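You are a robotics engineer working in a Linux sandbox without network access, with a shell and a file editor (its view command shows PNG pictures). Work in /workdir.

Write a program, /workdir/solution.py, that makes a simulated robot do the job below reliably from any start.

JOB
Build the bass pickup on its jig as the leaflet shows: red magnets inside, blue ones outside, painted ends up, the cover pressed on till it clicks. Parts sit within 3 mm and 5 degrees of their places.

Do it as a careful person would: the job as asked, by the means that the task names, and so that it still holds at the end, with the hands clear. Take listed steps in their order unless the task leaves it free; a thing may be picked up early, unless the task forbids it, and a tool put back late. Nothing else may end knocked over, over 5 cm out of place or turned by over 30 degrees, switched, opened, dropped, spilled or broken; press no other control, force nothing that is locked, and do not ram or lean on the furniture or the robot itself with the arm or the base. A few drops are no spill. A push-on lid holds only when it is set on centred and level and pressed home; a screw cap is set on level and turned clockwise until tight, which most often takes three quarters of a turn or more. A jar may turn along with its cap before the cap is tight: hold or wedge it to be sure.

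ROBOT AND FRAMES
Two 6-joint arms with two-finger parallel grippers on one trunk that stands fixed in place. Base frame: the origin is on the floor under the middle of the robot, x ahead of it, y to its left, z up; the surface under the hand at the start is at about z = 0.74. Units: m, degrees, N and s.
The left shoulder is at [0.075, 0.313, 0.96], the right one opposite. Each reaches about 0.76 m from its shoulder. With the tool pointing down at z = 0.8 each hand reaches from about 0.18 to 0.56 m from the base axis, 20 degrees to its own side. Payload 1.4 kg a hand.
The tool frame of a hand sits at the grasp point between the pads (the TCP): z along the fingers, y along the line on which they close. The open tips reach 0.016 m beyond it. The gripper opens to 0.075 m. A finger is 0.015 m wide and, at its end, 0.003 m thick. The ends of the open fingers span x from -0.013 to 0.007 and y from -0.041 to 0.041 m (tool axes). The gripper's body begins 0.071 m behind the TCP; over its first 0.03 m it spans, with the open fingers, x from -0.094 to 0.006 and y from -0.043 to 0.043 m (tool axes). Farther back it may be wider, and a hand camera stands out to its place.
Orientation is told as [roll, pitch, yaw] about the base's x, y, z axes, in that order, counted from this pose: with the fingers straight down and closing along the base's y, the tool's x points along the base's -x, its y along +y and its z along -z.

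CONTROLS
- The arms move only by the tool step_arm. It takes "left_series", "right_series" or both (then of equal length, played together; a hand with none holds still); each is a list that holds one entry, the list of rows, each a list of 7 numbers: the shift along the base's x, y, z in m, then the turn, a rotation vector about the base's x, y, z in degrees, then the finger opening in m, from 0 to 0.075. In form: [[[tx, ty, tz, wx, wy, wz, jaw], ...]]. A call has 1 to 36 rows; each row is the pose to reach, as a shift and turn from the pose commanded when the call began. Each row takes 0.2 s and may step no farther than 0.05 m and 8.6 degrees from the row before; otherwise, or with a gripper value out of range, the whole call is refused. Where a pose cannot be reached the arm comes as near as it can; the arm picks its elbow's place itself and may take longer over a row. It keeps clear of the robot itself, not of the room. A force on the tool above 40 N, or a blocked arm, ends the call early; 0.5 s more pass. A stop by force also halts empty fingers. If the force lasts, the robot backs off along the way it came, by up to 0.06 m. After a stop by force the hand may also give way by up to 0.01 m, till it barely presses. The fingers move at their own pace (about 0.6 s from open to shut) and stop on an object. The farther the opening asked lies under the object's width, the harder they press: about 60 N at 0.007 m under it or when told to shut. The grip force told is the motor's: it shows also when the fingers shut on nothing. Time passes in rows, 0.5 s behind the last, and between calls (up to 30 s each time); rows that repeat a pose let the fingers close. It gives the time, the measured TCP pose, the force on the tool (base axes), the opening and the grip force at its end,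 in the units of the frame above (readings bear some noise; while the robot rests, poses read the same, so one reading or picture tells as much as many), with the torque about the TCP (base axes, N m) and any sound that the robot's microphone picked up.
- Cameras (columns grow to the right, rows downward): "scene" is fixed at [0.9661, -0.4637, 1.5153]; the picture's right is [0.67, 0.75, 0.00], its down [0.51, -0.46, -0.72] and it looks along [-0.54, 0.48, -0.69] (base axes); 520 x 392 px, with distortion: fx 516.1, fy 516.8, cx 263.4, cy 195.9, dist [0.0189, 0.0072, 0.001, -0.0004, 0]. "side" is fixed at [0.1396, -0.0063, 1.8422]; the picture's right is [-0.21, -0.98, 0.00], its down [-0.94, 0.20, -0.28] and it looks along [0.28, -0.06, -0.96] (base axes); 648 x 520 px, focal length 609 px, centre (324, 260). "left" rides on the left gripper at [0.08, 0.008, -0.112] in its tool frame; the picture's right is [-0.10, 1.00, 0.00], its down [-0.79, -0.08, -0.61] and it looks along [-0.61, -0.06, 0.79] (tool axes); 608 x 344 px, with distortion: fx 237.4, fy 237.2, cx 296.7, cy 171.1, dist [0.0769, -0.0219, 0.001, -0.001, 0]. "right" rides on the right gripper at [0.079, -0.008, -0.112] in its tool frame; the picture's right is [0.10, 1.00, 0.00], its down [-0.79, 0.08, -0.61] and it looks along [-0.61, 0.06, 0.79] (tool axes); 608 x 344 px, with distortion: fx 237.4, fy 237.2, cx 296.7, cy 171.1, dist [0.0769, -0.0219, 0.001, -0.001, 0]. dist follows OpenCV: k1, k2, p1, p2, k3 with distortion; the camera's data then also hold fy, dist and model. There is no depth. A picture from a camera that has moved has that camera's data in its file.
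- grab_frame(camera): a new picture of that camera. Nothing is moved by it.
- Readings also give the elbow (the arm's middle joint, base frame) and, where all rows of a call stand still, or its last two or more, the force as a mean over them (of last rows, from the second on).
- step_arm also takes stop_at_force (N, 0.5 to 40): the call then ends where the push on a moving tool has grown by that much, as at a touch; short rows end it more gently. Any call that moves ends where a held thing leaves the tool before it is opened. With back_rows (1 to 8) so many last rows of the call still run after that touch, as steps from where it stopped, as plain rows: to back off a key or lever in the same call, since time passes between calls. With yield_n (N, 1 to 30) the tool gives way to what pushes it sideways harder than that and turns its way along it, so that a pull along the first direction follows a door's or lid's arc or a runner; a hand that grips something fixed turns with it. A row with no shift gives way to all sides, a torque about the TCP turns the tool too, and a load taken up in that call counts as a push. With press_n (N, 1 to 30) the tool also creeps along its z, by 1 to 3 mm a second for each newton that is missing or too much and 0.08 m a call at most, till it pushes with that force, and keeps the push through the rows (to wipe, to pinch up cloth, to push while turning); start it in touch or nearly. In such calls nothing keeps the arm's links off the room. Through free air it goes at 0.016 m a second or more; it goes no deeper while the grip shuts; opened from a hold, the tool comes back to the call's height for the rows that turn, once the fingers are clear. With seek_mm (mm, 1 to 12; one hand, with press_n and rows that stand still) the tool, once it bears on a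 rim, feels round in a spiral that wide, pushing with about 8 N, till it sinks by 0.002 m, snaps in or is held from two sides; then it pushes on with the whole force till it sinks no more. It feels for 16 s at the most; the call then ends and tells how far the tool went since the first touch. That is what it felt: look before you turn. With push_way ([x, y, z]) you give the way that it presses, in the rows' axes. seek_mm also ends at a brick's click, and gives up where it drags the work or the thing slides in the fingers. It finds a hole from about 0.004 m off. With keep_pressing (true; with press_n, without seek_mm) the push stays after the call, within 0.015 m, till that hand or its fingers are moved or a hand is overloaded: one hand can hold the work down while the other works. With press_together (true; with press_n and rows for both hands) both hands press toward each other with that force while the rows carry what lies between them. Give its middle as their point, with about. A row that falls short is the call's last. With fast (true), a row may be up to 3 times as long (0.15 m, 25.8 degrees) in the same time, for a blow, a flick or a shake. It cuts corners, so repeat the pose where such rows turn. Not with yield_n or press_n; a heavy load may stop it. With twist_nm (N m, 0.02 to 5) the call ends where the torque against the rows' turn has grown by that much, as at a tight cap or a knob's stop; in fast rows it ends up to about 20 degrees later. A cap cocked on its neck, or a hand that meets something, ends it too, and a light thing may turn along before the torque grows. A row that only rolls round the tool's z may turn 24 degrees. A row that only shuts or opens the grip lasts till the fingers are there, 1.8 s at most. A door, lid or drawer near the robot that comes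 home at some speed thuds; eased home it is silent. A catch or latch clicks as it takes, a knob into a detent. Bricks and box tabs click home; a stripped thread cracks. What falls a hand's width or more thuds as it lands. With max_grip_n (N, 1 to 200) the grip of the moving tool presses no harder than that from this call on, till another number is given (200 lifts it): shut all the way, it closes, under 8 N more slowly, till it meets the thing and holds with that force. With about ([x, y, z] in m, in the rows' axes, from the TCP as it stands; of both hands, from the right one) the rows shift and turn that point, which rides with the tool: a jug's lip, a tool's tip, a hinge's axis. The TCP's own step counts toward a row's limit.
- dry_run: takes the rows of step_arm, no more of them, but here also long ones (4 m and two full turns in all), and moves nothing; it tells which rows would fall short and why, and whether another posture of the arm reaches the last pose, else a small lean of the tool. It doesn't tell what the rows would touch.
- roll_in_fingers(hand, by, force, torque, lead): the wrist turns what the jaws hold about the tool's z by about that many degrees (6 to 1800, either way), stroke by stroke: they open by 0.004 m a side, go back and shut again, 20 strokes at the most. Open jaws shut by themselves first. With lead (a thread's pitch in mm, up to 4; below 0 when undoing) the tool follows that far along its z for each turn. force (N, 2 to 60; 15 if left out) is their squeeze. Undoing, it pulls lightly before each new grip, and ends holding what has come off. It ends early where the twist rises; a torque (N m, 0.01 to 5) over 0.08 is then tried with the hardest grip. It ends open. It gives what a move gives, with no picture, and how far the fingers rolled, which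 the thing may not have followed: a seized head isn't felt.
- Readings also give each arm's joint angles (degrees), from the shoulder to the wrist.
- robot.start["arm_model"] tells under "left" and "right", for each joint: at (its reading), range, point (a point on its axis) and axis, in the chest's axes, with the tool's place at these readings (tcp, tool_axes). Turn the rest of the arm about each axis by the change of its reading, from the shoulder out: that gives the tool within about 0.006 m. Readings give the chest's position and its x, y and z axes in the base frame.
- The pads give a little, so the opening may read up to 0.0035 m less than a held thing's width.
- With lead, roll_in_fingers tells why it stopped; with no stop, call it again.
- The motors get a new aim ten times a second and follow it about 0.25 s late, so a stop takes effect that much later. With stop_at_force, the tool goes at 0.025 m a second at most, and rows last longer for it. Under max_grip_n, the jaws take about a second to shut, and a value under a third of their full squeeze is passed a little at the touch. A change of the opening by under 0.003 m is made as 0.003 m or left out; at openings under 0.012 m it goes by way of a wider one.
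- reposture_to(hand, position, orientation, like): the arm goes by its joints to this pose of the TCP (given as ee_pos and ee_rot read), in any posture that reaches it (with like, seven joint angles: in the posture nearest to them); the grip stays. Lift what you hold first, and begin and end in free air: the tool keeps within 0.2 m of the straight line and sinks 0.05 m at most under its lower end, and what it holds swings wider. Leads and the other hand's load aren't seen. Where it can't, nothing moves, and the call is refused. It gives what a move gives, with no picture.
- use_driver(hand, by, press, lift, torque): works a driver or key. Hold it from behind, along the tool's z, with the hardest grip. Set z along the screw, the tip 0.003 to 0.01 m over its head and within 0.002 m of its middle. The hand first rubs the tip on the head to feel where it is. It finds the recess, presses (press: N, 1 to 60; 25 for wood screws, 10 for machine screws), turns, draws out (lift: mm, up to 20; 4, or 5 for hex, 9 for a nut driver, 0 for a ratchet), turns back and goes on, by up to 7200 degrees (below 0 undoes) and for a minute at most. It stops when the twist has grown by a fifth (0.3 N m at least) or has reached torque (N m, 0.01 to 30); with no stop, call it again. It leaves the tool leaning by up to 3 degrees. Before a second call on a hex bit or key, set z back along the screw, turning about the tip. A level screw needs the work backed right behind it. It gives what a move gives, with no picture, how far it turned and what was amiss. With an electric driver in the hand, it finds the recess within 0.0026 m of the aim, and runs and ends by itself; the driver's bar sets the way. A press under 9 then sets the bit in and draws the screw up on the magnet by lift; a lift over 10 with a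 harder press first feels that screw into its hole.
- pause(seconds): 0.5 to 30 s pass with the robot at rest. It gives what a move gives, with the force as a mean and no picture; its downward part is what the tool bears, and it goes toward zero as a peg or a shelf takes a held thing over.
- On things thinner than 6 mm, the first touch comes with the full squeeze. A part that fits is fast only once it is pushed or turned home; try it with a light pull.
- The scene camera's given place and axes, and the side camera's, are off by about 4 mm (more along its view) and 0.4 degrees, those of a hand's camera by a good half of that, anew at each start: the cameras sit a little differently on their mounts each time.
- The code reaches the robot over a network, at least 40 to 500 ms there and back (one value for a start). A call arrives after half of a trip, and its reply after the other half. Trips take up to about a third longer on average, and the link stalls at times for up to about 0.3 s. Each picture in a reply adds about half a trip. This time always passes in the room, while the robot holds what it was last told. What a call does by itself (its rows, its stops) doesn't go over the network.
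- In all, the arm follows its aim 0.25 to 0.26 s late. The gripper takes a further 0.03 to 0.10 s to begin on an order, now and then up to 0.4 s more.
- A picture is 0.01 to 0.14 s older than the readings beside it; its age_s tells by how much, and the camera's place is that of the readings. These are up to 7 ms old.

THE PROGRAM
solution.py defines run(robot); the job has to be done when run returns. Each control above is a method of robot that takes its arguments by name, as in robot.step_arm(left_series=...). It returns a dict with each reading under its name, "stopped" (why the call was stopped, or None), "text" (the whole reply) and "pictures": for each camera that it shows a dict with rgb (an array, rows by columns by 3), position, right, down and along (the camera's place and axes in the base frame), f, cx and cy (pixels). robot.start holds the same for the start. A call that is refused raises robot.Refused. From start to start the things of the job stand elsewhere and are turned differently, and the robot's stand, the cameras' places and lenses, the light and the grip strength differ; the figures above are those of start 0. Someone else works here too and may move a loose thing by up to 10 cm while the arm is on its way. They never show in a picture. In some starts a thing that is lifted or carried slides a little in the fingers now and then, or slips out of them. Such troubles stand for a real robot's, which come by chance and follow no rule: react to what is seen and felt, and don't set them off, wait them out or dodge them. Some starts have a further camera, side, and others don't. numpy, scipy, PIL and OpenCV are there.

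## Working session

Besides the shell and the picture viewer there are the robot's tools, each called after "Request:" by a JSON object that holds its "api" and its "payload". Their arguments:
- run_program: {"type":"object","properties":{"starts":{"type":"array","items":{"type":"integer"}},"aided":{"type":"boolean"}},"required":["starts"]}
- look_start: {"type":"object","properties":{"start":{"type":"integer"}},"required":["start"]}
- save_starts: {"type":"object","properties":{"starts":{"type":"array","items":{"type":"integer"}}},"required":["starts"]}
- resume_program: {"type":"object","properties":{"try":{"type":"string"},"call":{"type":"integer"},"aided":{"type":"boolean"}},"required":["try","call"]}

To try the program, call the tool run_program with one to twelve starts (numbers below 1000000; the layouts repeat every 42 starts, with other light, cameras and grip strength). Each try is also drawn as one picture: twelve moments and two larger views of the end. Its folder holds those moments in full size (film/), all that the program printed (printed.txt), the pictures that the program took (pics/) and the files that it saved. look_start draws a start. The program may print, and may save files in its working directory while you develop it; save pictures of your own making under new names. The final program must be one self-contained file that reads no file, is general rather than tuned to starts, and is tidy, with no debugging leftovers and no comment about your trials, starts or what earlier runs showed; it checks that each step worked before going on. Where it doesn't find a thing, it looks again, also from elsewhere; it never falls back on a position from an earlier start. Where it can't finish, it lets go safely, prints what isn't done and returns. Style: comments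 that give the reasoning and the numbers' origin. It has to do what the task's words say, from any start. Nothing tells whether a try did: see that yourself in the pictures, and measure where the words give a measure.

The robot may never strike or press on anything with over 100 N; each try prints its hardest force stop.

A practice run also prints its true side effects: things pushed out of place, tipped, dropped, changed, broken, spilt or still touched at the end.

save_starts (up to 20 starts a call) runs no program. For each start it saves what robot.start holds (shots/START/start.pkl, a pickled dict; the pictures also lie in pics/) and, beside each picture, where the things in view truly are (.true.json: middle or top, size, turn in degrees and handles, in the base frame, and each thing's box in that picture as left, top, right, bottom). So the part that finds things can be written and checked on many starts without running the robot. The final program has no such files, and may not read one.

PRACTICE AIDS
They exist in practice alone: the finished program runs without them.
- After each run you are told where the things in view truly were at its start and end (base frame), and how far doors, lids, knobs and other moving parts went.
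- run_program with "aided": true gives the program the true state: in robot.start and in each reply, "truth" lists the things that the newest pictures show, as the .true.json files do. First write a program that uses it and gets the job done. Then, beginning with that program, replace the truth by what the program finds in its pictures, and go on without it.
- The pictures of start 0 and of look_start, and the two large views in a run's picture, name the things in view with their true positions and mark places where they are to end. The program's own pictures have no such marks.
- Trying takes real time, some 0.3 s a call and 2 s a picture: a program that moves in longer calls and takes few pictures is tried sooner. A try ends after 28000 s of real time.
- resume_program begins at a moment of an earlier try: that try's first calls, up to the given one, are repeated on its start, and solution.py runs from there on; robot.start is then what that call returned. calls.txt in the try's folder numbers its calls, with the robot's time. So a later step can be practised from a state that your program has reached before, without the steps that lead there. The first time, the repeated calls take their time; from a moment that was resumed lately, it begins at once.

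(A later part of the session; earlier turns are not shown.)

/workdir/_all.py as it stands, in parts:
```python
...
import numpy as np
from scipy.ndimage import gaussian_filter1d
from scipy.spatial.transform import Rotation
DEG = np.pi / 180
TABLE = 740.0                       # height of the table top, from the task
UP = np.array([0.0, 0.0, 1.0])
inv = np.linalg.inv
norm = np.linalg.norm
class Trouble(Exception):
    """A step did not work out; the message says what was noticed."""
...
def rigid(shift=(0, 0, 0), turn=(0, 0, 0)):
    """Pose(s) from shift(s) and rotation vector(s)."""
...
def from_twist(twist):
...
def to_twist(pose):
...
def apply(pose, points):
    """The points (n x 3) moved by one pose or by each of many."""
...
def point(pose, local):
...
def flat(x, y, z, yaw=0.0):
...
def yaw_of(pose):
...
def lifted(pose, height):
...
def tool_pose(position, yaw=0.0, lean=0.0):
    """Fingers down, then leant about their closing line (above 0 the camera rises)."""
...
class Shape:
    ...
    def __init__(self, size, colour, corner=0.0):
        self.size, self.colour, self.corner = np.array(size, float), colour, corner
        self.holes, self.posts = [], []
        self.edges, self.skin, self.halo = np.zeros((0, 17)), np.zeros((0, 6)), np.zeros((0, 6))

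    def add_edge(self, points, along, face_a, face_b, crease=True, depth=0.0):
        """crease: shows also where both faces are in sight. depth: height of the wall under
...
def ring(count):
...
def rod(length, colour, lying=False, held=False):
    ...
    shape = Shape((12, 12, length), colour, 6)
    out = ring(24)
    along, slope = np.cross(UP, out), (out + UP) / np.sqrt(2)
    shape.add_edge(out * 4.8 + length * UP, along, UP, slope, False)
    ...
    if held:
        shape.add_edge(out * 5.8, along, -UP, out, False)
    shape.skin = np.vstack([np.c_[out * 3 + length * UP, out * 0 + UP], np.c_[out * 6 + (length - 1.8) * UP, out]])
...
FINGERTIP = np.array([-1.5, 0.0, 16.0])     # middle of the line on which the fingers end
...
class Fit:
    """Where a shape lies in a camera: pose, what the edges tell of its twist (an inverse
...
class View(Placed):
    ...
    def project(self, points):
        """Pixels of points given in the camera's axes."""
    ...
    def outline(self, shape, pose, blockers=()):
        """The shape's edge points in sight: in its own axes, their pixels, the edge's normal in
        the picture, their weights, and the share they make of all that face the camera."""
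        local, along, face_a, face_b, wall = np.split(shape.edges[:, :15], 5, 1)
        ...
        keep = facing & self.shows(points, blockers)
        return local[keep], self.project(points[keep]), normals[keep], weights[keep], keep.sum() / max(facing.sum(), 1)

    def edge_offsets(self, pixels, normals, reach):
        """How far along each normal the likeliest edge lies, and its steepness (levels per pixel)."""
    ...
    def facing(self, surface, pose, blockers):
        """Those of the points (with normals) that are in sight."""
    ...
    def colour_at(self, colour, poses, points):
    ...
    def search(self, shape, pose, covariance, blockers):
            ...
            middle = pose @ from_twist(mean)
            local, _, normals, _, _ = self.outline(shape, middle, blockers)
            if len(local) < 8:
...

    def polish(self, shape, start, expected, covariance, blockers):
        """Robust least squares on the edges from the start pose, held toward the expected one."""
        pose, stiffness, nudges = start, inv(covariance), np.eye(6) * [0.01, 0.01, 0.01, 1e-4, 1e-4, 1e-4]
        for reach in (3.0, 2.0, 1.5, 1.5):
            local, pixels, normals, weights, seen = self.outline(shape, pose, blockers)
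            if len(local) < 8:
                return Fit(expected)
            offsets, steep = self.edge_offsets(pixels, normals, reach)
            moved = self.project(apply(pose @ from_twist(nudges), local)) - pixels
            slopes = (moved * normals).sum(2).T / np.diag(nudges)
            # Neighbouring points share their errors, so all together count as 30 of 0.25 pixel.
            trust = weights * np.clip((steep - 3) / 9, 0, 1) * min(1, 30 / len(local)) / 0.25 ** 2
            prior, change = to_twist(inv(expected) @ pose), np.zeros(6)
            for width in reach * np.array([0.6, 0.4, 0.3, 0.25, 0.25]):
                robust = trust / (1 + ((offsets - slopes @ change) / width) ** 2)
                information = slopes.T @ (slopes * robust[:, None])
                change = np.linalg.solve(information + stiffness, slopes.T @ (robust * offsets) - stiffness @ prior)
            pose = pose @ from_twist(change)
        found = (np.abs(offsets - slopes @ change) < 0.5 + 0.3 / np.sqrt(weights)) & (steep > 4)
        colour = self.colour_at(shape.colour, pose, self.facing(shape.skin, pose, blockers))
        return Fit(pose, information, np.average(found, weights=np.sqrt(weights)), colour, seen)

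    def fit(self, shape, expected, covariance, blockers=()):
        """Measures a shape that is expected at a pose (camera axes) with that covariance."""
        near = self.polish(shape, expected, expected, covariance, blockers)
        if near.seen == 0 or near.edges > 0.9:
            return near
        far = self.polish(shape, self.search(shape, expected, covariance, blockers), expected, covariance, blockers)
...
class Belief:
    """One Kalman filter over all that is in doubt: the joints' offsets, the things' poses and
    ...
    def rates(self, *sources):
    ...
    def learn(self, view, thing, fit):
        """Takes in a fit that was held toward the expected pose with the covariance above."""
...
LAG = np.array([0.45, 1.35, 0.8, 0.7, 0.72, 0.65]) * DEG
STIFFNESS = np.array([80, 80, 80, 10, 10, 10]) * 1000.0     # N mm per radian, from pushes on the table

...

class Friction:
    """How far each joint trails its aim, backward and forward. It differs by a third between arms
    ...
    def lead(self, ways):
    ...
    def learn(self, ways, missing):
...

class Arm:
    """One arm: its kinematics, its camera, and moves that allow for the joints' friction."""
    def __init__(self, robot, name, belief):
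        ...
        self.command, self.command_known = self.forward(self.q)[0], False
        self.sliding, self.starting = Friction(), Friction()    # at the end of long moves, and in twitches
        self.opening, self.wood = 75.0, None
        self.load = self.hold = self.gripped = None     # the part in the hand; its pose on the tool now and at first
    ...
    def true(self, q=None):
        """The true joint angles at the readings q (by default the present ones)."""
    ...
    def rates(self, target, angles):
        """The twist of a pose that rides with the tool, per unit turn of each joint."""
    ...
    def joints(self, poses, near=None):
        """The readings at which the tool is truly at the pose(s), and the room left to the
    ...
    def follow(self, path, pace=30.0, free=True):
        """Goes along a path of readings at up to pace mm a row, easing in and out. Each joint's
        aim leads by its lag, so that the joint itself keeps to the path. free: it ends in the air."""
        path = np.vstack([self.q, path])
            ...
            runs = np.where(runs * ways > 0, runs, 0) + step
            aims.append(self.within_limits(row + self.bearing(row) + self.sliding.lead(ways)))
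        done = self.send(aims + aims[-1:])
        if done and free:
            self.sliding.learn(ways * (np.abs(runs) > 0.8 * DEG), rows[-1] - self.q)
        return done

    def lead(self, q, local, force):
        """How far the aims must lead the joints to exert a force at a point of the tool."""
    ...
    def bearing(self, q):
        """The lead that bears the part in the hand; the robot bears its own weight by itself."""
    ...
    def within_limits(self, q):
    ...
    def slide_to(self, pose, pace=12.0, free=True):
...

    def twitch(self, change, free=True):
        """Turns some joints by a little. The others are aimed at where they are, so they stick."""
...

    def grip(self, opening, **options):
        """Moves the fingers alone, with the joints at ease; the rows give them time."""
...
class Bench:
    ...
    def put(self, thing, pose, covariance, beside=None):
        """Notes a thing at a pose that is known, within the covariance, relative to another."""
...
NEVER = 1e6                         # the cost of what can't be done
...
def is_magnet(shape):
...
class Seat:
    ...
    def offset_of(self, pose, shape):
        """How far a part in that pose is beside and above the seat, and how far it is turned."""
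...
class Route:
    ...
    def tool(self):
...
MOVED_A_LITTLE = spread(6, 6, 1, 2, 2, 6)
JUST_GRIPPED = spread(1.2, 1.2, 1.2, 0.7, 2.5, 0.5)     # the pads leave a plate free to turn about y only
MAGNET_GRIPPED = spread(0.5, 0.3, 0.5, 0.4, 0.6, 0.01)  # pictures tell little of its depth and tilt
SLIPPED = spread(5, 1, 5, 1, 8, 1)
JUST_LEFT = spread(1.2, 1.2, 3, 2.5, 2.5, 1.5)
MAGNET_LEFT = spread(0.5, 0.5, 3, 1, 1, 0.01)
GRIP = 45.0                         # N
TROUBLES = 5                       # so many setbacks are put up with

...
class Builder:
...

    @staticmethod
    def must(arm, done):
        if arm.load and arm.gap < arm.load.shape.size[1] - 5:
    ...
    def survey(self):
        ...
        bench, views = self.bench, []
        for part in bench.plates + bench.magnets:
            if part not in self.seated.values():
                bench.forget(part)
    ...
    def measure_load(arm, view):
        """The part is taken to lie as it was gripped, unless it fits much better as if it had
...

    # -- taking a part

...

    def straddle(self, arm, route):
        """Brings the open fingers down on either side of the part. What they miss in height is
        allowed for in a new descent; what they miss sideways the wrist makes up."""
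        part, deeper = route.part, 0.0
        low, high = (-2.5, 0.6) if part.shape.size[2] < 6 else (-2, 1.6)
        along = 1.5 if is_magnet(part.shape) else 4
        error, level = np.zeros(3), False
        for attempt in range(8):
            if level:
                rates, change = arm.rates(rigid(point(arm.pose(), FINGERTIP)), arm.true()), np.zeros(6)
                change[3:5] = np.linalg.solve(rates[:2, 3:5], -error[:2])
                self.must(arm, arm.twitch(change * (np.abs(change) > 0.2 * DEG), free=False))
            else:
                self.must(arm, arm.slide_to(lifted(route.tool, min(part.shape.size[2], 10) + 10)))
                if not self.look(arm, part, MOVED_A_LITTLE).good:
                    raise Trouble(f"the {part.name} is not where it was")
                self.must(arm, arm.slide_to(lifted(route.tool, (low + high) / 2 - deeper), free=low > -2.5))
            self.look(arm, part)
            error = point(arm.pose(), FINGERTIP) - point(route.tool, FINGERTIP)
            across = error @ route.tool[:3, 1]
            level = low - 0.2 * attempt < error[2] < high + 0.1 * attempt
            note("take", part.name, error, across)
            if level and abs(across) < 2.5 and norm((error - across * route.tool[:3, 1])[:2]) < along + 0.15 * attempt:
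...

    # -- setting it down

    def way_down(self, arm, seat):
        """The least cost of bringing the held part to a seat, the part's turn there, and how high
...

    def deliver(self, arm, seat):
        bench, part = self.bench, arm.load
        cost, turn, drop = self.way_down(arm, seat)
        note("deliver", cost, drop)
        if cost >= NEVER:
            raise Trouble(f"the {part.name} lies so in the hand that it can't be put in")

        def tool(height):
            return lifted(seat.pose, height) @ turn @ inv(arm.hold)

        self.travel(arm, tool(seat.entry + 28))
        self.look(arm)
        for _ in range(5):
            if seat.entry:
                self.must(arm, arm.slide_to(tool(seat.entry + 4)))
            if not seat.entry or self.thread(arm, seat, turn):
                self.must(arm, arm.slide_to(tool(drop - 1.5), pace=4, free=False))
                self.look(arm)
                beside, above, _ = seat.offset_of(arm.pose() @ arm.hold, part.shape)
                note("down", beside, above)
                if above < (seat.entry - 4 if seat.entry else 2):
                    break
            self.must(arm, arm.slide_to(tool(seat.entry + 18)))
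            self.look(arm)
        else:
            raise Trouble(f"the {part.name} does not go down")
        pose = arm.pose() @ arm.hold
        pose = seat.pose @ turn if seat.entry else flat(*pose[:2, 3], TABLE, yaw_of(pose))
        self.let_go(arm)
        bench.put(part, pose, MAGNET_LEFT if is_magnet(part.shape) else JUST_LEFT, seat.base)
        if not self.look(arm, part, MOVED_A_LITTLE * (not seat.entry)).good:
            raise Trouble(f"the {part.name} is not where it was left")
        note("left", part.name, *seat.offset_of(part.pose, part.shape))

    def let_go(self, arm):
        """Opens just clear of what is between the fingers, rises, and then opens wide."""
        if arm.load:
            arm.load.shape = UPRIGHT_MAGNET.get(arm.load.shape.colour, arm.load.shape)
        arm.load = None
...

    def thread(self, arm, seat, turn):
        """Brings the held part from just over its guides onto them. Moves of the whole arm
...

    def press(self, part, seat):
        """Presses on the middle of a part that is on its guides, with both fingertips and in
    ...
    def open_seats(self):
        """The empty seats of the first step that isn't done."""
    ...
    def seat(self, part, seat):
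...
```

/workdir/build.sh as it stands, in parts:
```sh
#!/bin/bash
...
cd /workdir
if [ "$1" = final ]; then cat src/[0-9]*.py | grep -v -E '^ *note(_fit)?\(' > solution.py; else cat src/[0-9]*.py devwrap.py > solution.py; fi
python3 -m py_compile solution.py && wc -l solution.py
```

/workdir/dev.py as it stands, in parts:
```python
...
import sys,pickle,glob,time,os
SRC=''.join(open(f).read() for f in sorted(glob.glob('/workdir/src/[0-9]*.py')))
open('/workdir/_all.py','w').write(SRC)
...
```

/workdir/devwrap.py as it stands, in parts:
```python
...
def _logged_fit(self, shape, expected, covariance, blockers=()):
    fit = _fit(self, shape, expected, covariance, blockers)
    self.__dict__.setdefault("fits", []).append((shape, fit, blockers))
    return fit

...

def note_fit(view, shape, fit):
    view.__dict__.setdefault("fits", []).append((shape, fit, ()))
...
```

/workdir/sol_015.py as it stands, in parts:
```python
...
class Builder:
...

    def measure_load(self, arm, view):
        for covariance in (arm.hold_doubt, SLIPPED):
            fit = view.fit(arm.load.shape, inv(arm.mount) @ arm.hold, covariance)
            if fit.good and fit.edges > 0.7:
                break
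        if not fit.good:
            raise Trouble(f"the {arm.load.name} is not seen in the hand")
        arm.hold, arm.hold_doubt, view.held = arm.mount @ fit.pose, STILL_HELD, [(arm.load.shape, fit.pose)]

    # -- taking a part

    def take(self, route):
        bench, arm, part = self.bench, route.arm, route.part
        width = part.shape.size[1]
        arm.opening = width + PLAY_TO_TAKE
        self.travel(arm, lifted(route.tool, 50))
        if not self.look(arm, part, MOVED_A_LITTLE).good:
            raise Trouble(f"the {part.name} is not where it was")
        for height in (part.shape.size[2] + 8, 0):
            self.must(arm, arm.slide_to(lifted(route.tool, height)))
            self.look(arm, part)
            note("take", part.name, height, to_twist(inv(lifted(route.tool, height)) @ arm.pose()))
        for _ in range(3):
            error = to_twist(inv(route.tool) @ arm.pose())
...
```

Request:
{"api": "run_program", "payload": {"starts": [3]}}

```text
start 3: the program ran to its end; ended at 248 s after 113 calls; force stops 0; side effects: none; picture: runs/022_start3/film.png
truly, at the start (base frame, m): brass baseplate middle [0.573, 0.288, 0.764], turned 25.0 degrees; copper coil middle [0.547, -0.307, 0.757], turned -23.0 degrees; short magnet middle [0.54, -0.193, 0.756], turned -90.0 degrees; tall magnet middle [0.476, -0.125, 0.753], turned 99.0 degrees; tall magnet middle [0.515, -0.122, 0.753], turned 28.0 degrees; short magnet middle [0.475, -0.22, 0.752], turned -173.0 degrees; top plate middle [0.566, 0.198, 0.759], turned 3.0 degrees; pickup cover middle [0.521, 0.141, 0.76], turned -4.0 degrees; yellow patch plug middle [0.56, -0.386, 0.747], turned 2.0 degrees; red patch plug middle [0.56, 0.385, 0.747], turned -178.0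 degrees; yellow patch lead middle [0.58, -0.509, 0.743]; red patch lead middle [0.581, 0.509, 0.743]; yellow patch plug middle [0.6, -0.386, 0.747], turned 2.0 degrees; red patch plug middle [0.6, 0.385, 0.747], turned -178.0 degrees
truly, at the end (base frame, m): brass baseplate middle [0.573, 0.29, 0.764], turned 24.0 degrees; copper coil middle [0.547, -0.307, 0.757], turned -23.0 degrees; short magnet middle [0.54, -0.193, 0.756], turned -90.0 degrees; tall magnet middle [0.476, -0.125, 0.753], turned 99.0 degrees; tall magnet middle [0.515, -0.122, 0.753], turned 28.0 degrees; short magnet middle [0.475, -0.22, 0.752], turned -173.0 degrees; top plate middle [0.565, 0.2, 0.759], turned 2.0 degrees; pickup cover middle [0.519, 0.144, 0.76], turned -5.0 degrees; plate board middle [0.559, 0.203, 0.748], turned -88.0 degrees; pickup jig middle [0.57, 0.0, 0.753], turned -90.0 degrees; pickup leaflet middle [0.735, 0.027, 0.883], turned -90.0 degrees; red patch plug middle [0.56, 0.385, 0.747], turned -178.0 degrees; magnet board middle [0.57, -0.215, 0.746], turned -90.0 degrees; red patch plug middle [0.6, 0.385, 0.747], turned -178.0 degrees; yellow patch plug middle [0.56, -0.386, 0.747], turned 2.0 degrees; green patch plug middle [0.64, 0.385, 0.747], turned -178.0 degrees
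right 0 [-0.26  0.17  0.06] [0.06 0.03 0.37 0.5  0.13 0.15]
right 1 [ 0.19  0.11 -0.14] [0.07 0.   0.1  0.32 0.1  0.09]
right 2 [-0.05  0.03 -0.1 ] [0.08 0.   0.08 0.23 0.08 0.12]
right 3 [ 0.01  0.14 -0.05] [0.05 0.   0.   0.32 0.07 0.05]
right 4 [-0.05  0.16  0.1 ] [0.06 0.   0.07 0.25 0.08 0.2 ]
right 5 [ 0.08  0.05 -0.05] [0.06 0.   0.03 0.32 0.08 0.1 ]
left 0 [-0.34  0.13 -0.  ] [0.07 0.29 1.31 0.48 0.09 0.15]
left 1 [0.38 0.03 0.05] [0.09 0.6  0.93 0.55 0.07 0.15]
left 2 [-0.06  0.12 -0.12] [0.05 0.31 0.37 0.46 0.18 0.16]
left 3 [0.03 0.02 0.02] [0.05 0.13 0.39 0.35 0.06 0.11]
left 4 [-0.06  0.26 -0.01] [0.07 0.13 0.35 0.45 0.28 0.1 ]
left 5 [0.21 0.17 0.01] [0.07 0.12 0.3  0.26 0.26 0.12]
```

```bash
cd /workdir && python3 - <<'E'
from dev import *
out=pickle.load(open('runs/022_start3/out.pkl','rb'))
r=Fake(pickle.load(open('shots/3/start.pkl','rb')));B=Belief()
for n,pose in (('right',tool_pose((480,-40,830),80*DEG,-15*DEG)),('left',tool_pose((470,60,830),-80*DEG,10*DEG))):
    a=Arm(r,n,B);q=a.joints(pose)[0];print(n,(q/DEG).round(0));J=a.rates(rigid(pose[:3,3]),q)[:3]*DEG;print(J.round(1))
    for m in range(6):
        e=np.array([o[2] for o in out if o[:2]==(n,m)]);print(m,(e@J.T).std(0).round(2))
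        if m in(0,2):print(e[:,1:4].T.round(1))
E
```

```text
right [ 32.  53.  60.  56.  79. -47.]
[[-4.5 -1.9 -4.3 -3.6  1.6 -0.8]
 [ 7.3 -1.2 -2.6 -2.2 -2.5  0.1]
 [ 0.  -8.3 -4.6 -0.2 -0.  -0. ]]
0 [0.94 0.84 1.69]
[[-0.1  0.   0.   0.   0.   0.   0.   0.   0. ]
 [ 0.   0.   0.9  0.1  0.   0.6  0.8  0.  -0.1]
 [-0.1  0.2 -0.8 -0.4 -0.1 -0.8 -1.  -0.1  0.7]]
1 [0.98 0.94 0.41]
2 [0.95 0.91 0.39]
[[ 0.   0.   0.   0.   0.   0.   0.   0.   0. ]
 [ 0.   0.1  0.   0.2  0.2  0.   0.   0.   0. ]
 [ 0.2 -0.2 -0.1 -0.1  0.2 -0.5  0.  -0.2  0.2]]
3 [1.21 0.69 0.07]
4 [0.79 0.7  0.3 ]
5 [1.12 0.73 0.13]
left [ 36.  78.  15.  94.  97. -43.]
[[-4.2 -1.8 -2.6 -3.2  1.7 -0.7]
 [-7.2  1.3  1.9  2.4  2.2 -0. ]
 [ 0.  -7.9 -3.4  0.9  0.9  0. ]]
0 [3.12 2.5  6.42]
[[-0.5  0.2 -0.2  0.6  0.3  0.2  0.   0.1  0.1]
 [-0.4  0.9 -1.3  2.2  2.6  0.2  1.6  2.7  1.6]
 [ 0.3 -0.3 -0.4 -0.1 -1.1  0.4 -0.1 -0.9 -0.7]]
1 [1.72 1.37 6.13]
2 [1.13 1.25 1.59]
[[ 0.2 -0.2 -0.4 -0.3 -0.1  0.1 -0.3  0.  -0.9]
 [ 0.1  0.5  0.9  0.5  0.1  0.3  0.4  0.   1.2]
 [-0.1 -0.1 -0.6 -1.   0.7  0.1  0.3  0.  -0. ]]
3 [0.94 0.95 1.09]
4 [1.22 0.62 1.19]
5 [0.7  0.73 1.14]
```

```bash
cd /workdir && cat src/[0-9]*.py > solution.py; cat >> solution.py <<'E'

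def run(robot):
    import pickle
    b=Builder(robot);out=[];rng=np.random.default_rng(1)
    modes=[(1.5,[.5,1],[.4,.7,.9,1,1]),(3,[.5,1],[.4,.7,.9,1,1]),(3,[.5,1],[.3,.55,.75,.89,.97,1,1]),(2,[.5,1,1],[.33,.67,1,1]),(2,[.4,.8,1],[.5,.85,1,1]),(1.0,[.4,.8,1],[.2,.4,.6,.8,1,1]),(1.5,[.5,1],'d')]
    for arm,pose in ((b.arms[1],tool_pose((480,-40,830),80*DEG,-15*DEG)),(b.arms[0],tool_pose((450,130,830),-80*DEG,4*DEG))):
        b.travel(arm,pose);home=arm.q.copy();M=np.array([0,0,0,1,1,1.])
        for mode,(back,first,shares) in enumerate(modes):
            for i in range(9):
                q0=arm.q.copy();goal=np.where(M>0,home+rng.uniform(-.5,.5,6)*DEG,q0)
                far=goal-M*(back*DEG+LAG)
                rows=[q0-M*LAG+s*(far-q0+M*LAG) for s in first]
                if shares=='d':rows=[goal+M*LAG*s for s in (2.2,-2.1,2,-1.9,1.8,-1.7,1.6,-1.5,1.4,-1.3,1.2,-1.1,1,0)]
                else:rows+=[goal+M*(LAG-back*DEG*(1-s)) for s in shares]
                arm.send(rows)
                out.append((arm.name,mode,(arm.q-goal)/DEG))
        print(home/DEG)
    pickle.dump(out,open('out.pkl','wb'))
    np.set_printoptions(precision=2,suppress=True)
    for n in ('right','left'):
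        for m in range(len(modes)):
            e=np.array([o[2] for o in out if o[:2]==(n,m)]);print(n,m,e.mean(0)[3:],e.std(0))
E
```

```text
(no output)
```

Request:
{"api": "run_program", "payload": {"starts": [3]}}

```text
start 3: the program ran to its end; ended at 334 s after 131 calls; force stops 0; side effects: none; picture: runs/023_start3/film.png
truly, at the start (base frame, m): brass baseplate middle [0.573, 0.288, 0.764], turned 25.0 degrees; copper coil middle [0.547, -0.307, 0.757], turned -23.0 degrees; short magnet middle [0.54, -0.193, 0.756], turned -90.0 degrees; tall magnet middle [0.476, -0.125, 0.753], turned 99.0 degrees; tall magnet middle [0.515, -0.122, 0.753], turned 28.0 degrees; short magnet middle [0.475, -0.22, 0.752], turned -173.0 degrees; top plate middle [0.566, 0.198, 0.759], turned 3.0 degrees; pickup cover middle [0.521, 0.141, 0.76], turned -4.0 degrees; yellow patch plug middle [0.56, -0.386, 0.747], turned 2.0 degrees; red patch plug middle [0.56, 0.385, 0.747], turned -178.0 degrees; yellow patch lead middle [0.58, -0.509, 0.743]; red patch lead middle [0.581, 0.509, 0.743]; yellow patch plug middle [0.6, -0.386, 0.747], turned 2.0 degrees; red patch plug middle [0.6, 0.385, 0.747], turned -178.0 degrees
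truly, at the end (base frame, m): brass baseplate middle [0.573, 0.288, 0.764], turned 25.0 degrees; copper coil middle [0.547, -0.307, 0.757], turned -23.0 degrees; short magnet middle [0.54, -0.193, 0.756], turned -90.0 degrees; tall magnet middle [0.476, -0.125, 0.753], turned 99.0 degrees; tall magnet middle [0.515, -0.122, 0.753], turned 28.0 degrees; short magnet middle [0.475, -0.22, 0.752], turned -173.0 degrees; top plate middle [0.566, 0.198, 0.759], turned 3.0 degrees; pickup cover middle [0.521, 0.141, 0.76], turned -4.0 degrees; plate board middle [0.56, 0.201, 0.748], turned -87.0 degrees; pickup jig middle [0.57, 0.0, 0.753], turned -90.0 degrees; red patch plug middle [0.56, 0.385, 0.747], turned -178.0 degrees; pickup leaflet middle [0.735, 0.027, 0.883], turned -90.0 degrees; red patch plug middle [0.6, 0.385, 0.747], turned -178.0 degrees; green patch plug middle [0.64, 0.385, 0.747], turned -178.0 degrees; green patch plug middle [0.68, 0.385, 0.747], turned -178.0 degrees; yellow patch plug middle [0.56, -0.386, 0.747], turned 2.0 degrees
[ 32.   53.2  60.8  56.1  79.  -47. ]
[ 29.2  49.1  70.2  63.   93.3 -50.7]
right 0 [-0.17  0.07  0.01] [0.05 0.03 0.12 0.34 0.06 0.08]
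right 1 [ 0.01 -0.   -0.1 ] [0.08 0.03 0.06 0.28 0.13 0.18]
right 2 [-0.03  0.1  -0.05] [0.05 0.05 0.05 0.28 0.09 0.16]
right 3 [-0.01  0.04 -0.03] [0.06 0.03 0.03 0.25 0.09 0.11]
right 4 [-0.02  0.09 -0.1 ] [0.05 0.05 0.   0.27 0.09 0.12]
right 5 [-0.05  0.02 -0.15] [0.07 0.   0.06 0.11 0.07 0.11]
right 6 [0.18 0.19 0.08] [0.08 0.   0.03 0.15 0.15 0.21]
left 0 [ 0.15  0.09 -0.11] [0.07 0.03 0.04 0.26 0.1  0.12]
left 1 [ 0.1   0.08 -0.06] [0.07 0.   0.06 0.28 0.13 0.15]
left 2 [0.2  0.06 0.06] [0.06 0.   0.07 0.19 0.1  0.11]
left 3 [ 0.01  0.01 -0.12] [0.08 0.   0.06 0.16 0.11 0.08]
left 4 [ 0.34 -0.02  0.02] [0.06 0.   0.03 0.28 0.08 0.1 ]
left 5 [0.13 0.01 0.01] [0.06 0.   0.06 0.28 0.09 0.1 ]
left 6 [0.09 0.   0.04] [0.08 0.   0.   0.15 0.12 0.21]
```

```bash
cd /workdir && python3 - <<'E'
import pickle,numpy as np
out=pickle.load(open('runs/023_start3/out.pkl','rb'));rng=np.random.default_rng(1)
G=np.array([rng.uniform(-.5,.5,6) for o in out]);E=np.array([o[2] for o in out]);m=np.array([o[1] for o in out]);n=np.array([o[0] for o in out])
np.set_printoptions(precision=2,suppress=True,linewidth=200)
for a in('right','left'):
  for k in (1,3,5,6):
    s=(n==a)&(m==k);print(a,k,'goal',G[s,3],'err',E[s,3])
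E
```

```text
right 1 goal [ 0.36  0.22  0.46 -0.48 -0.25 -0.34 -0.49  0.23 -0.16] err [ 0.04 -0.62  0.14  0.18  0.05  0.14 -0.21 -0.13  0.46]
right 3 goal [-0.19 -0.14 -0.01  0.41  0.11 -0.05 -0.11 -0.21  0.27] err [ 0.19  0.24  0.21 -0.31 -0.21 -0.05  0.21 -0.49  0.13]
right 5 goal [ 0.37 -0.39  0.31 -0.48  0.26 -0.   -0.44  0.45 -0.36] err [-0.07 -0.21 -0.21  0.08  0.04 -0.1  -0.06  0.05  0.06]
right 6 goal [-0.45 -0.23  0.33  0.02  0.41  0.12  0.31  0.13 -0.07] err [-0.05  0.13  0.17  0.38  0.09  0.38  0.09  0.37  0.07]
left 1 goal [ 0.06  0.06  0.42  0.26 -0.34  0.21 -0.23 -0.4  -0.48] err [ 0.34 -0.16  0.18 -0.16  0.54  0.19  0.33 -0.4   0.08]
left 3 goal [ 0.18 -0.41  0.14 -0.43  0.04  0.   -0.14  0.48 -0.11] err [-0.18 -0.19  0.16  0.13  0.06 -0.1   0.14 -0.18  0.21]
left 5 goal [-0.13  0.35 -0.34 -0.14  0.04  0.43  0.45  0.36  0.49] err [ 0.63  0.55 -0.26 -0.06  0.06 -0.03  0.15 -0.06  0.21]
left 6 goal [-0.46 -0.18 -0.42 -0.11  0.21 -0.39 -0.43 -0.31  0.16] err [ 0.06  0.08  0.12  0.01 -0.21  0.39  0.23  0.11  0.04]
```

```bash
cd /workdir
python3 - <<'E'
from ed import *
sub('1','''        self.holes, self.posts = [], []
''','''        self.holes, self.posts = [], []
        self.swell = 0.15           # pixels by which blur may move the whole outline in or out
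''')
sub('1','''    out = ring(24)
''','''    shape.swell, out = 0.6, ring(24)
''')
sub('1','shape.add_edge(out * 5.8, along','shape.add_edge(out * 5.5, along')
sub('2','''        """The shape's edge points in sight: in its own axes, their pixels, the edge's normal in
        the picture, their weights, and the share they make of all that face the camera."""''',
'''        """The shape's edge points in sight: in its own axes, their pixels, the edge's normal in the
        picture, their weights, the share they make of all that face the camera, and the side of
        each normal that lies outside the shape."""''')
sub('2','''        return local[keep], self.project(points[keep]), normals[keep], weights[keep], keep.sum() / max(facing.sum(), 1)
''','''        outward = np.sign(((self.project(apply(pose, local + face_a + face_b)) - pixels) * normals).sum(1)) * (sees_a != sees_b)
        return local[keep], pixels[keep], normals[keep], weights[keep], keep.sum() / max(facing.sum(), 1), outward[keep]
''')
sub('2','local, _, normals, _, _ = self.outline(shape, middle, blockers)','local, _, normals = self.outline(shape, middle, blockers)[:3]')
between('2','    def polish(','    def fit(self','''    def polish(self, shape, start, expected, covariance, blockers):
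        """Robust least squares on the edges from the start pose, held toward the expected one.
        The outline's swell is a seventh unknown, lest it pass for nearness."""
        pose, nudges = start, np.eye(6) * [0.01, 0.01, 0.01, 1e-4, 1e-4, 1e-4]
        stiffness = block_diag(inv(covariance), shape.swell ** -2)
        for reach in (3.0, 2.0, 1.5, 1.5):
            local, pixels, normals, weights, seen, outward = self.outline(shape, pose, blockers)
            if len(local) < 8:
                return Fit(expected)
            offsets, steep = self.edge_offsets(pixels, normals, reach)
            moved = self.project(apply(pose @ from_twist(nudges), local)) - pixels
            slopes = np.c_[(moved * normals).sum(2).T / np.diag(nudges), outward]
            # Neighbouring points share their errors, so all together count as 30 of 0.25 pixel.
            trust = weights * np.clip((steep - 3) / 9, 0, 1) * min(1, 30 / len(local)) / 0.25 ** 2
            prior, change = np.r_[to_twist(inv(expected) @ pose), 0], np.zeros(7)
            for width in reach * np.array([0.6, 0.4, 0.3, 0.25, 0.25]):
                robust = trust / (1 + ((offsets - slopes @ change) / width) ** 2)
                told = slopes.T @ (slopes * robust[:, None])
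                change = np.linalg.solve(told + stiffness, slopes.T @ (robust * offsets) - stiffness @ prior)
            pose = pose @ from_twist(change[:6])
        information = told[:6, :6] - np.outer(told[6, :6], told[6, :6]) / (told + stiffness)[6, 6]
        found = (np.abs(offsets - slopes @ change) < 0.5 + 0.3 / np.sqrt(weights)) & (steep > 4)
        colour = self.colour_at(shape.colour, pose, self.facing(shape.skin, pose, blockers))
        note_swell(self, shape, change[6])
        return Fit(pose, information, np.average(found, weights=np.sqrt(weights)), colour, seen)

''')
sub('1','from scipy.ndimage','from scipy.linalg import block_diag\nfrom scipy.ndimage')
sub('devwrap.py','def note_fit(','def note_swell(view, shape, swell):\n    view.swell = swell\n\n\ndef note_fit(')
sub('devwrap.py','    self.__dict__.setdefault("fits", []).append((shape, fit, blockers))\n    return fit','    fit.swell = getattr(self, "swell", 0)\n    self.__dict__.setdefault("fits", []).append((shape, fit, blockers))\n    return fit')

# ---- arm
between('3','class Friction:','class Arm:','')
sub('3','''        self.sliding, self.starting = Friction(), Friction()    # at the end of long moves, and in twitches
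''','''        self.lags, self.trim_bias = np.array([LAG, LAG]), np.zeros(6)      # lags: backward and forward
''')
sub('3','''        aim leads by its lag, so that the joint itself keeps to the path. free: it ends in the air."""''',
'''        aim leads by its lag, so that the joint itself keeps to the path. The lags differ by a third
        between arms and postures, so they are learnt from moves that end in free air."""''')
sub('3','self.sliding.lead(ways)))','ways * self.lags[(ways > 0) * 1, range(6)]))')
sub('3','''            self.sliding.learn(ways * (np.abs(runs) > 0.8 * DEG), rows[-1] - self.q)
''','''            self.lags[(ways > 0) * 1, range(6)] += 0.3 * ways * (np.abs(runs) > 0.8 * DEG) * (rows[-1] - self.q)
            self.lags = np.clip(self.lags, 0.5 * LAG, 1.9 * LAG)
''')
between('3','    def twitch(self','    def grip(self','''    def trim(self, change):
        """Turns wrist joints by less than they would jump if simply told to. Their aims swing
        about the goal, ever less, which leaves them within 0.15 degrees of it. The other joints
        are aimed at where they are, so they stick."""
        goal, moving = self.q + change, change != 0
        swings = np.r_[np.linspace(2.2, 1, 13) * (-1) ** np.arange(13), 0]
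        done = self.send(self.within_limits(goal + self.bearing(goal) + (self.trim_bias + np.outer(swings, LAG)) * moving))
        self.trim_bias = np.clip(self.trim_bias + 0.3 * (goal - self.q) * moving, -LAG, LAG)
        return done

    def dip(self, angle):
        """Lowers the hand by the shoulder alone."""
        aims = self.q + self.bearing(self.q) + np.outer([0.5, 0.85, 1, 1], SHOULDER * angle) + SHOULDER * self.lags[1]
        return self.send(self.within_limits(aims))

    def push(self, local, force, change=np.zeros(6), wiggle=0.0):
        """Presses straight down with a point of the tool, on what it touches or nearly so. With
        wiggle (in lags) the wrist's aims go round meanwhile, so that it yields to a lead-in."""
        aim = self.q + change + self.lead(self.q, local, -force * UP) + SHOULDER * self.lags[1] * (force > 0)
        rounds = np.arange(12) * np.pi / 2
        circles = np.c_[np.zeros((12, 3)), np.cos(rounds), np.sin(rounds), np.cos(0.75 * rounds)] * LAG * wiggle
        return self.send(self.within_limits(np.vstack([np.linspace(self.aim, aim, 4)[1:], aim + circles[:12 if wiggle else 1], aim])))

''')
sub('3','''STIFFNESS = ''','''SHOULDER, WRIST = np.eye(6)[1], np.array([0, 0, 0, 1, 1, 1])
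STIFFNESS = ''')

# ---- job
between('6','    @staticmethod\n    def measure_load','    # -- taking a part','''    def measure_load(self, arm, view):
        """The part is taken to lie as it was gripped, unless it fits much better as if it had
        slid. The fingers often shade it, so its colour doesn't count here."""
        shape = arm.load.shape
        expected, doubt = inv(arm.mount) @ arm.gripped, MAGNET_GRIPPED if is_magnet(shape) else JUST_GRIPPED
        bores = [(seat.base.shape, inv(view.pose) @ seat.base.pose) for seat in self.open_seats()[:1] if is_magnet(shape)]
        fit = view.polish(shape, inv(arm.mount) @ arm.hold, expected, doubt, bores)
        if fit.edges < 0.8:
            fit = max(fit, view.fit(shape, expected, doubt, bores), key=lambda fit: fit.edges)
        if fit.edges < 0.6:
            slid = view.fit(shape, expected, SLIPPED, bores)
            if slid.edges > max(fit.edges + 0.3, 0.7):
                fit = slid
        if fit.edges < 0.5 and not is_magnet(shape):
            raise Trouble(f"the {arm.load.name} is not seen in the hand")
        note_fit(view, shape, fit)
        arm.hold, view.held = arm.mount @ fit.pose, [(shape, fit.pose)]
        moved = to_twist(inv(expected) @ fit.pose)
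        if moved @ np.linalg.solve(doubt, moved) > 12 and fit.edges > 0.7:
            note("slid", moved)
            arm.gripped = arm.hold

''')
between('6','    def straddle(self','    # -- setting it down','''    def straddle(self, arm, route):
        """Brings the open fingers down on either side of the part. What they miss is allowed for
        in a new descent."""
        part, allowance = route.part, np.zeros(3)
        low, high = (-2.5, 0.6) if part.shape.size[2] < 6 else (-2, 1.6)
        along = 1.8 if is_magnet(part.shape) else 4
        for attempt in range(7):
            self.must(arm, arm.slide_to(lifted(route.tool, min(part.shape.size[2], 12) + 10)))
            if not self.look(arm, part, MOVED_A_LITTLE).good and attempt:
                raise Trouble(f"the {part.name} is not where it was")
            self.must(arm, arm.slide_to(rigid(allowance + (low + high) / 2 * UP) @ route.tool, free=low > -2.5))
            self.look(arm, part)
            error = point(arm.pose(), FINGERTIP) - point(route.tool, FINGERTIP)
            across = error @ route.tool[:3, 1]
            note("take", part.name, error, across)
            if (low - 0.25 * attempt < error[2] < high + 0.15 * attempt and abs(across) < 3
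                    and norm((error - across * route.tool[:3, 1])[:2]) < along + 0.2 * attempt):
                return
            allowance -= 0.5 * np.clip(error - (low + high) / 2 * UP, -4, 4)
        raise Trouble(f"the fingers do not get down beside the {part.name}")

''')
between('6','    def deliver(self','    def let_go(','''    def deliver(self, arm, seat):
        bench, part = self.bench, arm.load
        for attempt in range(7):
            cost, turn, drop = self.way_down(arm, seat)
            note("deliver", cost, drop)
            if cost >= NEVER:
                raise Trouble(f"the {part.name} lies so in the hand that it can't be put down")
            self.travel(arm, lifted(seat.pose, seat.entry + 26) @ turn @ inv(arm.hold))
            self.look(arm)
            if (not seat.entry or self.thread(arm, seat, turn, attempt)) and self.lower(arm, seat, turn, drop):
                break
            self.must(arm, arm.slide_to(lifted(arm.pose(), 16), free=False))
        else:
            raise Trouble(f"the {part.name} does not go down")
        pose = arm.pose() @ arm.hold
        pose = seat.pose @ turn if seat.entry else flat(*pose[:2, 3], TABLE, yaw_of(pose))
        self.let_go(arm)
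        bench.put(part, pose, MAGNET_LEFT if is_magnet(part.shape) else JUST_LEFT, seat.base)
        if not self.look(arm, part, MOVED_A_LITTLE * (not seat.entry)).good:
            raise Trouble(f"the {part.name} is not where it was left")
        note("left", part.name, *seat.offset_of(part.pose, part.shape))

    def lower(self, arm, seat, turn, drop):
        """Takes the held part down to where it is let go, with a light push if it rubs."""
        above = seat.offset_of(arm.pose() @ arm.hold, arm.load.shape)[1]
        for force in (0, 4):
            if above < drop + (1.5 if seat.entry else 0.5):
                return True
            if force:
                self.must(arm, arm.push(arm.hold[:3, 3], force if seat.entry else 1))
            else:
                self.must(arm, arm.slide_to(lifted(seat.pose, drop - 1.5) @ turn @ inv(arm.hold), pace=4, free=False))
            self.look(arm)
            above = seat.offset_of(arm.pose() @ arm.hold, arm.load.shape)[1]
            note("down", *seat.offset_of(arm.pose() @ arm.hold, arm.load.shape))
        return above < (seat.entry - 5 if seat.entry else 2.5)

''')
between('6','    def thread(self','    def press(self','''    def thread(self, arm, seat, turn, attempt):
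        """Brings the held part from over its guides onto them. Moves of the whole arm scatter by
        more than the lead-ins catch. So the wrist alone lines the part up, allowing for the arc
        on which the shoulder alone then lowers it. If it stays on top, it is pushed and wiggled."""
        shape = arm.load.shape
        reach = 0 if is_magnet(shape) else shape.size[0] / 2 - 6
        moving = [1, 3, 4, 5][:3 + (reach > 0)]
        steered = [0, 1, 2, 5][:len(moving)]
        entry = seat.offset @ turn @ flat(*AIMS[attempt], seat.entry)

        def measure():
            """The part's twist from the entry, the joints' turns to there, the wrist's share in mm."""
            self.look(arm)
            off = to_twist(inv(seat.base.pose @ entry) @ arm.pose() @ arm.hold)
            rates, change = arm.rates(arm.pose() @ arm.hold, arm.true()), np.zeros(6)
            wanted = -off
            wanted[2] = min(wanted[2] - 0.5, 0)
            change[moving] = np.linalg.solve(rates[np.ix_(steered, moving)], wanted[steered])
            note("thread", off, change / DEG)
            return off, change, rates * change * WRIST

        self.must(arm, arm.slide_to(lifted(seat.base.pose @ entry, 4.5) @ inv(arm.hold)))
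        for step in range(10):
            off, change, shares = measure()
            x, y, *_, yaw = shares.sum(1)
            if norm(off[3:5]) > 4 * DEG or reach * abs(off[4]) > 2:
                return False
            if np.hypot(x, abs(y) + reach * abs(yaw)) < 0.5 + 0.08 * step or off[2] - reach * abs(off[4]) < 0.3:
                break
            self.must(arm, arm.trim(change * (np.maximum(norm(shares[:2], axis=0), reach * abs(shares[5])) > 0.3)))
        for force in (0, 3, 6):
            if off[2] + reach * abs(off[4]) < -2.5 and norm(off[:2]) < 2:
                note("threaded")
                return True
            if off[2] < 1 and norm(off[:2]) > 2.5:
                return False
            if force:
                self.must(arm, arm.push(arm.hold[:3, 3], force, change * WRIST, wiggle=2))
            else:
                self.must(arm, arm.dip(change[1] + 0.6 * DEG))
            off, change, _ = measure()
        return off[2] + reach * abs(off[4]) < -2.5 and norm(off[:2]) < 2

''')
sub('6','''TROUBLES = 5 ''','''AIMS = [(0, 0), (0, 0), (0.8, 0), (-0.8, 0), (0, 0.6), (0, -0.6), (0, 0)]     # beside the guides, try by try
TROUBLES = 5 ''')
sub('6','''        for part in bench.plates + bench.magnets:
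            if part not in self.seated.values():''','''        for part in bench.boards + bench.plates + bench.magnets:
            if part not in self.seated.values():''')
E
sed -i "s/note(_fit)?/note(_fit|_swell)?/" build.sh; ./build.sh; sed -i 's/^for f in sorted/for f in sorted/' dev.py; cat dev.py | head -20
```

```text
1702 solution.py
"""development helpers: loads the src pieces into this namespace"""
import sys,pickle,glob,time,os
SRC=''.join(open(f).read() for f in sorted(glob.glob('/workdir/src/[0-9]*.py')))
open('/workdir/_all.py','w').write(SRC)
exec(compile(SRC,'/workdir/_all.py','exec'))
from mont import mont
np.set_printoptions(precision=2,suppress=True,linewidth=170)
class Fake:
    def __init__(s,start): s.start=start
def bgr(v): return np.ascontiguousarray(np.clip(v.image,0,255).astype(np.uint8)[...,::-1])
def big(v,k=3): return cv2.resize(bgr(v),None,fx=k,fy=k,interpolation=cv2.INTER_CUBIC)
def dots(im,px,k=3,c=(0,255,0),r=1):
    for p in px:
        if np.isfinite(p).all() and abs(p).max()<5000: cv2.circle(im,tuple(np.round(((p+.5)*k-.5)*16).astype(int)),int(r*16),c,-1,cv2.LINE_AA,4)
```

Request:
{"api": "run_program", "payload": {"starts": [0]}}

```text
start 0: the program ran to its end; ended at 874 s after 409 calls; force stops 0; side effects: none; picture: runs/024_start0/film.png
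truly, at the start (base frame, m): brass baseplate middle [0.513, 0.285, 0.764], turned 5.0 degrees; copper coil middle [0.511, -0.306, 0.759], turned -106.0 degrees; short magnet middle [0.524, -0.116, 0.752], turned -8.0 degrees; tall magnet middle [0.49, -0.149, 0.758], turned -90.0 degrees; tall magnet middle [0.473, -0.11, 0.753], turned 113.0 degrees; short magnet middle [0.43, -0.296, 0.752], turned -108.0 degrees; top plate middle [0.519, 0.213, 0.759], turned 5.0 degrees; pickup cover middle [0.484, 0.14, 0.76], turned -23.0 degrees; yellow patch plug middle [0.51, -0.385, 0.747], turned -85.0 degrees; red patch lead middle [0.53, 0.509, 0.743]; red patch plug middle [0.51, 0.385, 0.747], turned -178.0 degrees; yellow patch lead middle [0.53, -0.509, 0.743]; yellow patch plug middle [0.55, -0.385, 0.747], turned 2.0 degrees; red patch plug middle [0.55, 0.385, 0.747], turned -178.0 degrees; blue patch plug middle [0.59, -0.385, 0.747], turned 2.0 degrees; green patch lead middle [0.61, 0.509, 0.743]
truly, at the end (base frame, m): brass baseplate middle [0.52, 0.0, 0.763], turned -90.0 degrees; copper coil middle [0.52, -0.001, 0.768], turned -90.0 degrees; short magnet middle [0.52, -0.03, 0.773], turned 172.0 degrees; tall magnet middle [0.52, -0.01, 0.774], turned -30.0 degrees; tall magnet middle [0.52, 0.009, 0.774], turned 166.0 degrees; short magnet middle [0.521, 0.029, 0.773], turned -31.0 degrees; top plate middle [0.52, 0.0, 0.777], turned -90.0 degrees; pickup cover middle [0.52, 0.0, 0.771], turned -90.0 degrees; red patch plug middle [0.51, 0.385, 0.747], turned -178.0 degrees; yellow patch plug middle [0.51, -0.385, 0.747], turned 2.0 degrees; yellow patch plug middle [0.55, -0.385, 0.747], turned 2.0 degrees; red patch plug middle [0.55, 0.385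, 0.747], turned -178.0 degrees; red patch lead middle [0.53, 0.509, 0.743]; yellow patch lead middle [0.53, -0.509, 0.743]; plate board middle [0.512, 0.215, 0.748], turned -85.0 degrees; magnet board middle [0.52, -0.215, 0.746], turned -90.0 degrees
truly, parts that move: middle fret slides from 0 (shut) to 2 (open) mm: 0 at the start, 0 to 0 on the way, 0 at the end
Setback: the cover does not click
Setback: no hand gets at the cover
Setback: the cover does not click
Setback: the cover does not click
Setback: the cover does not click
cpu 97 s, calls 409, t 873.4
```

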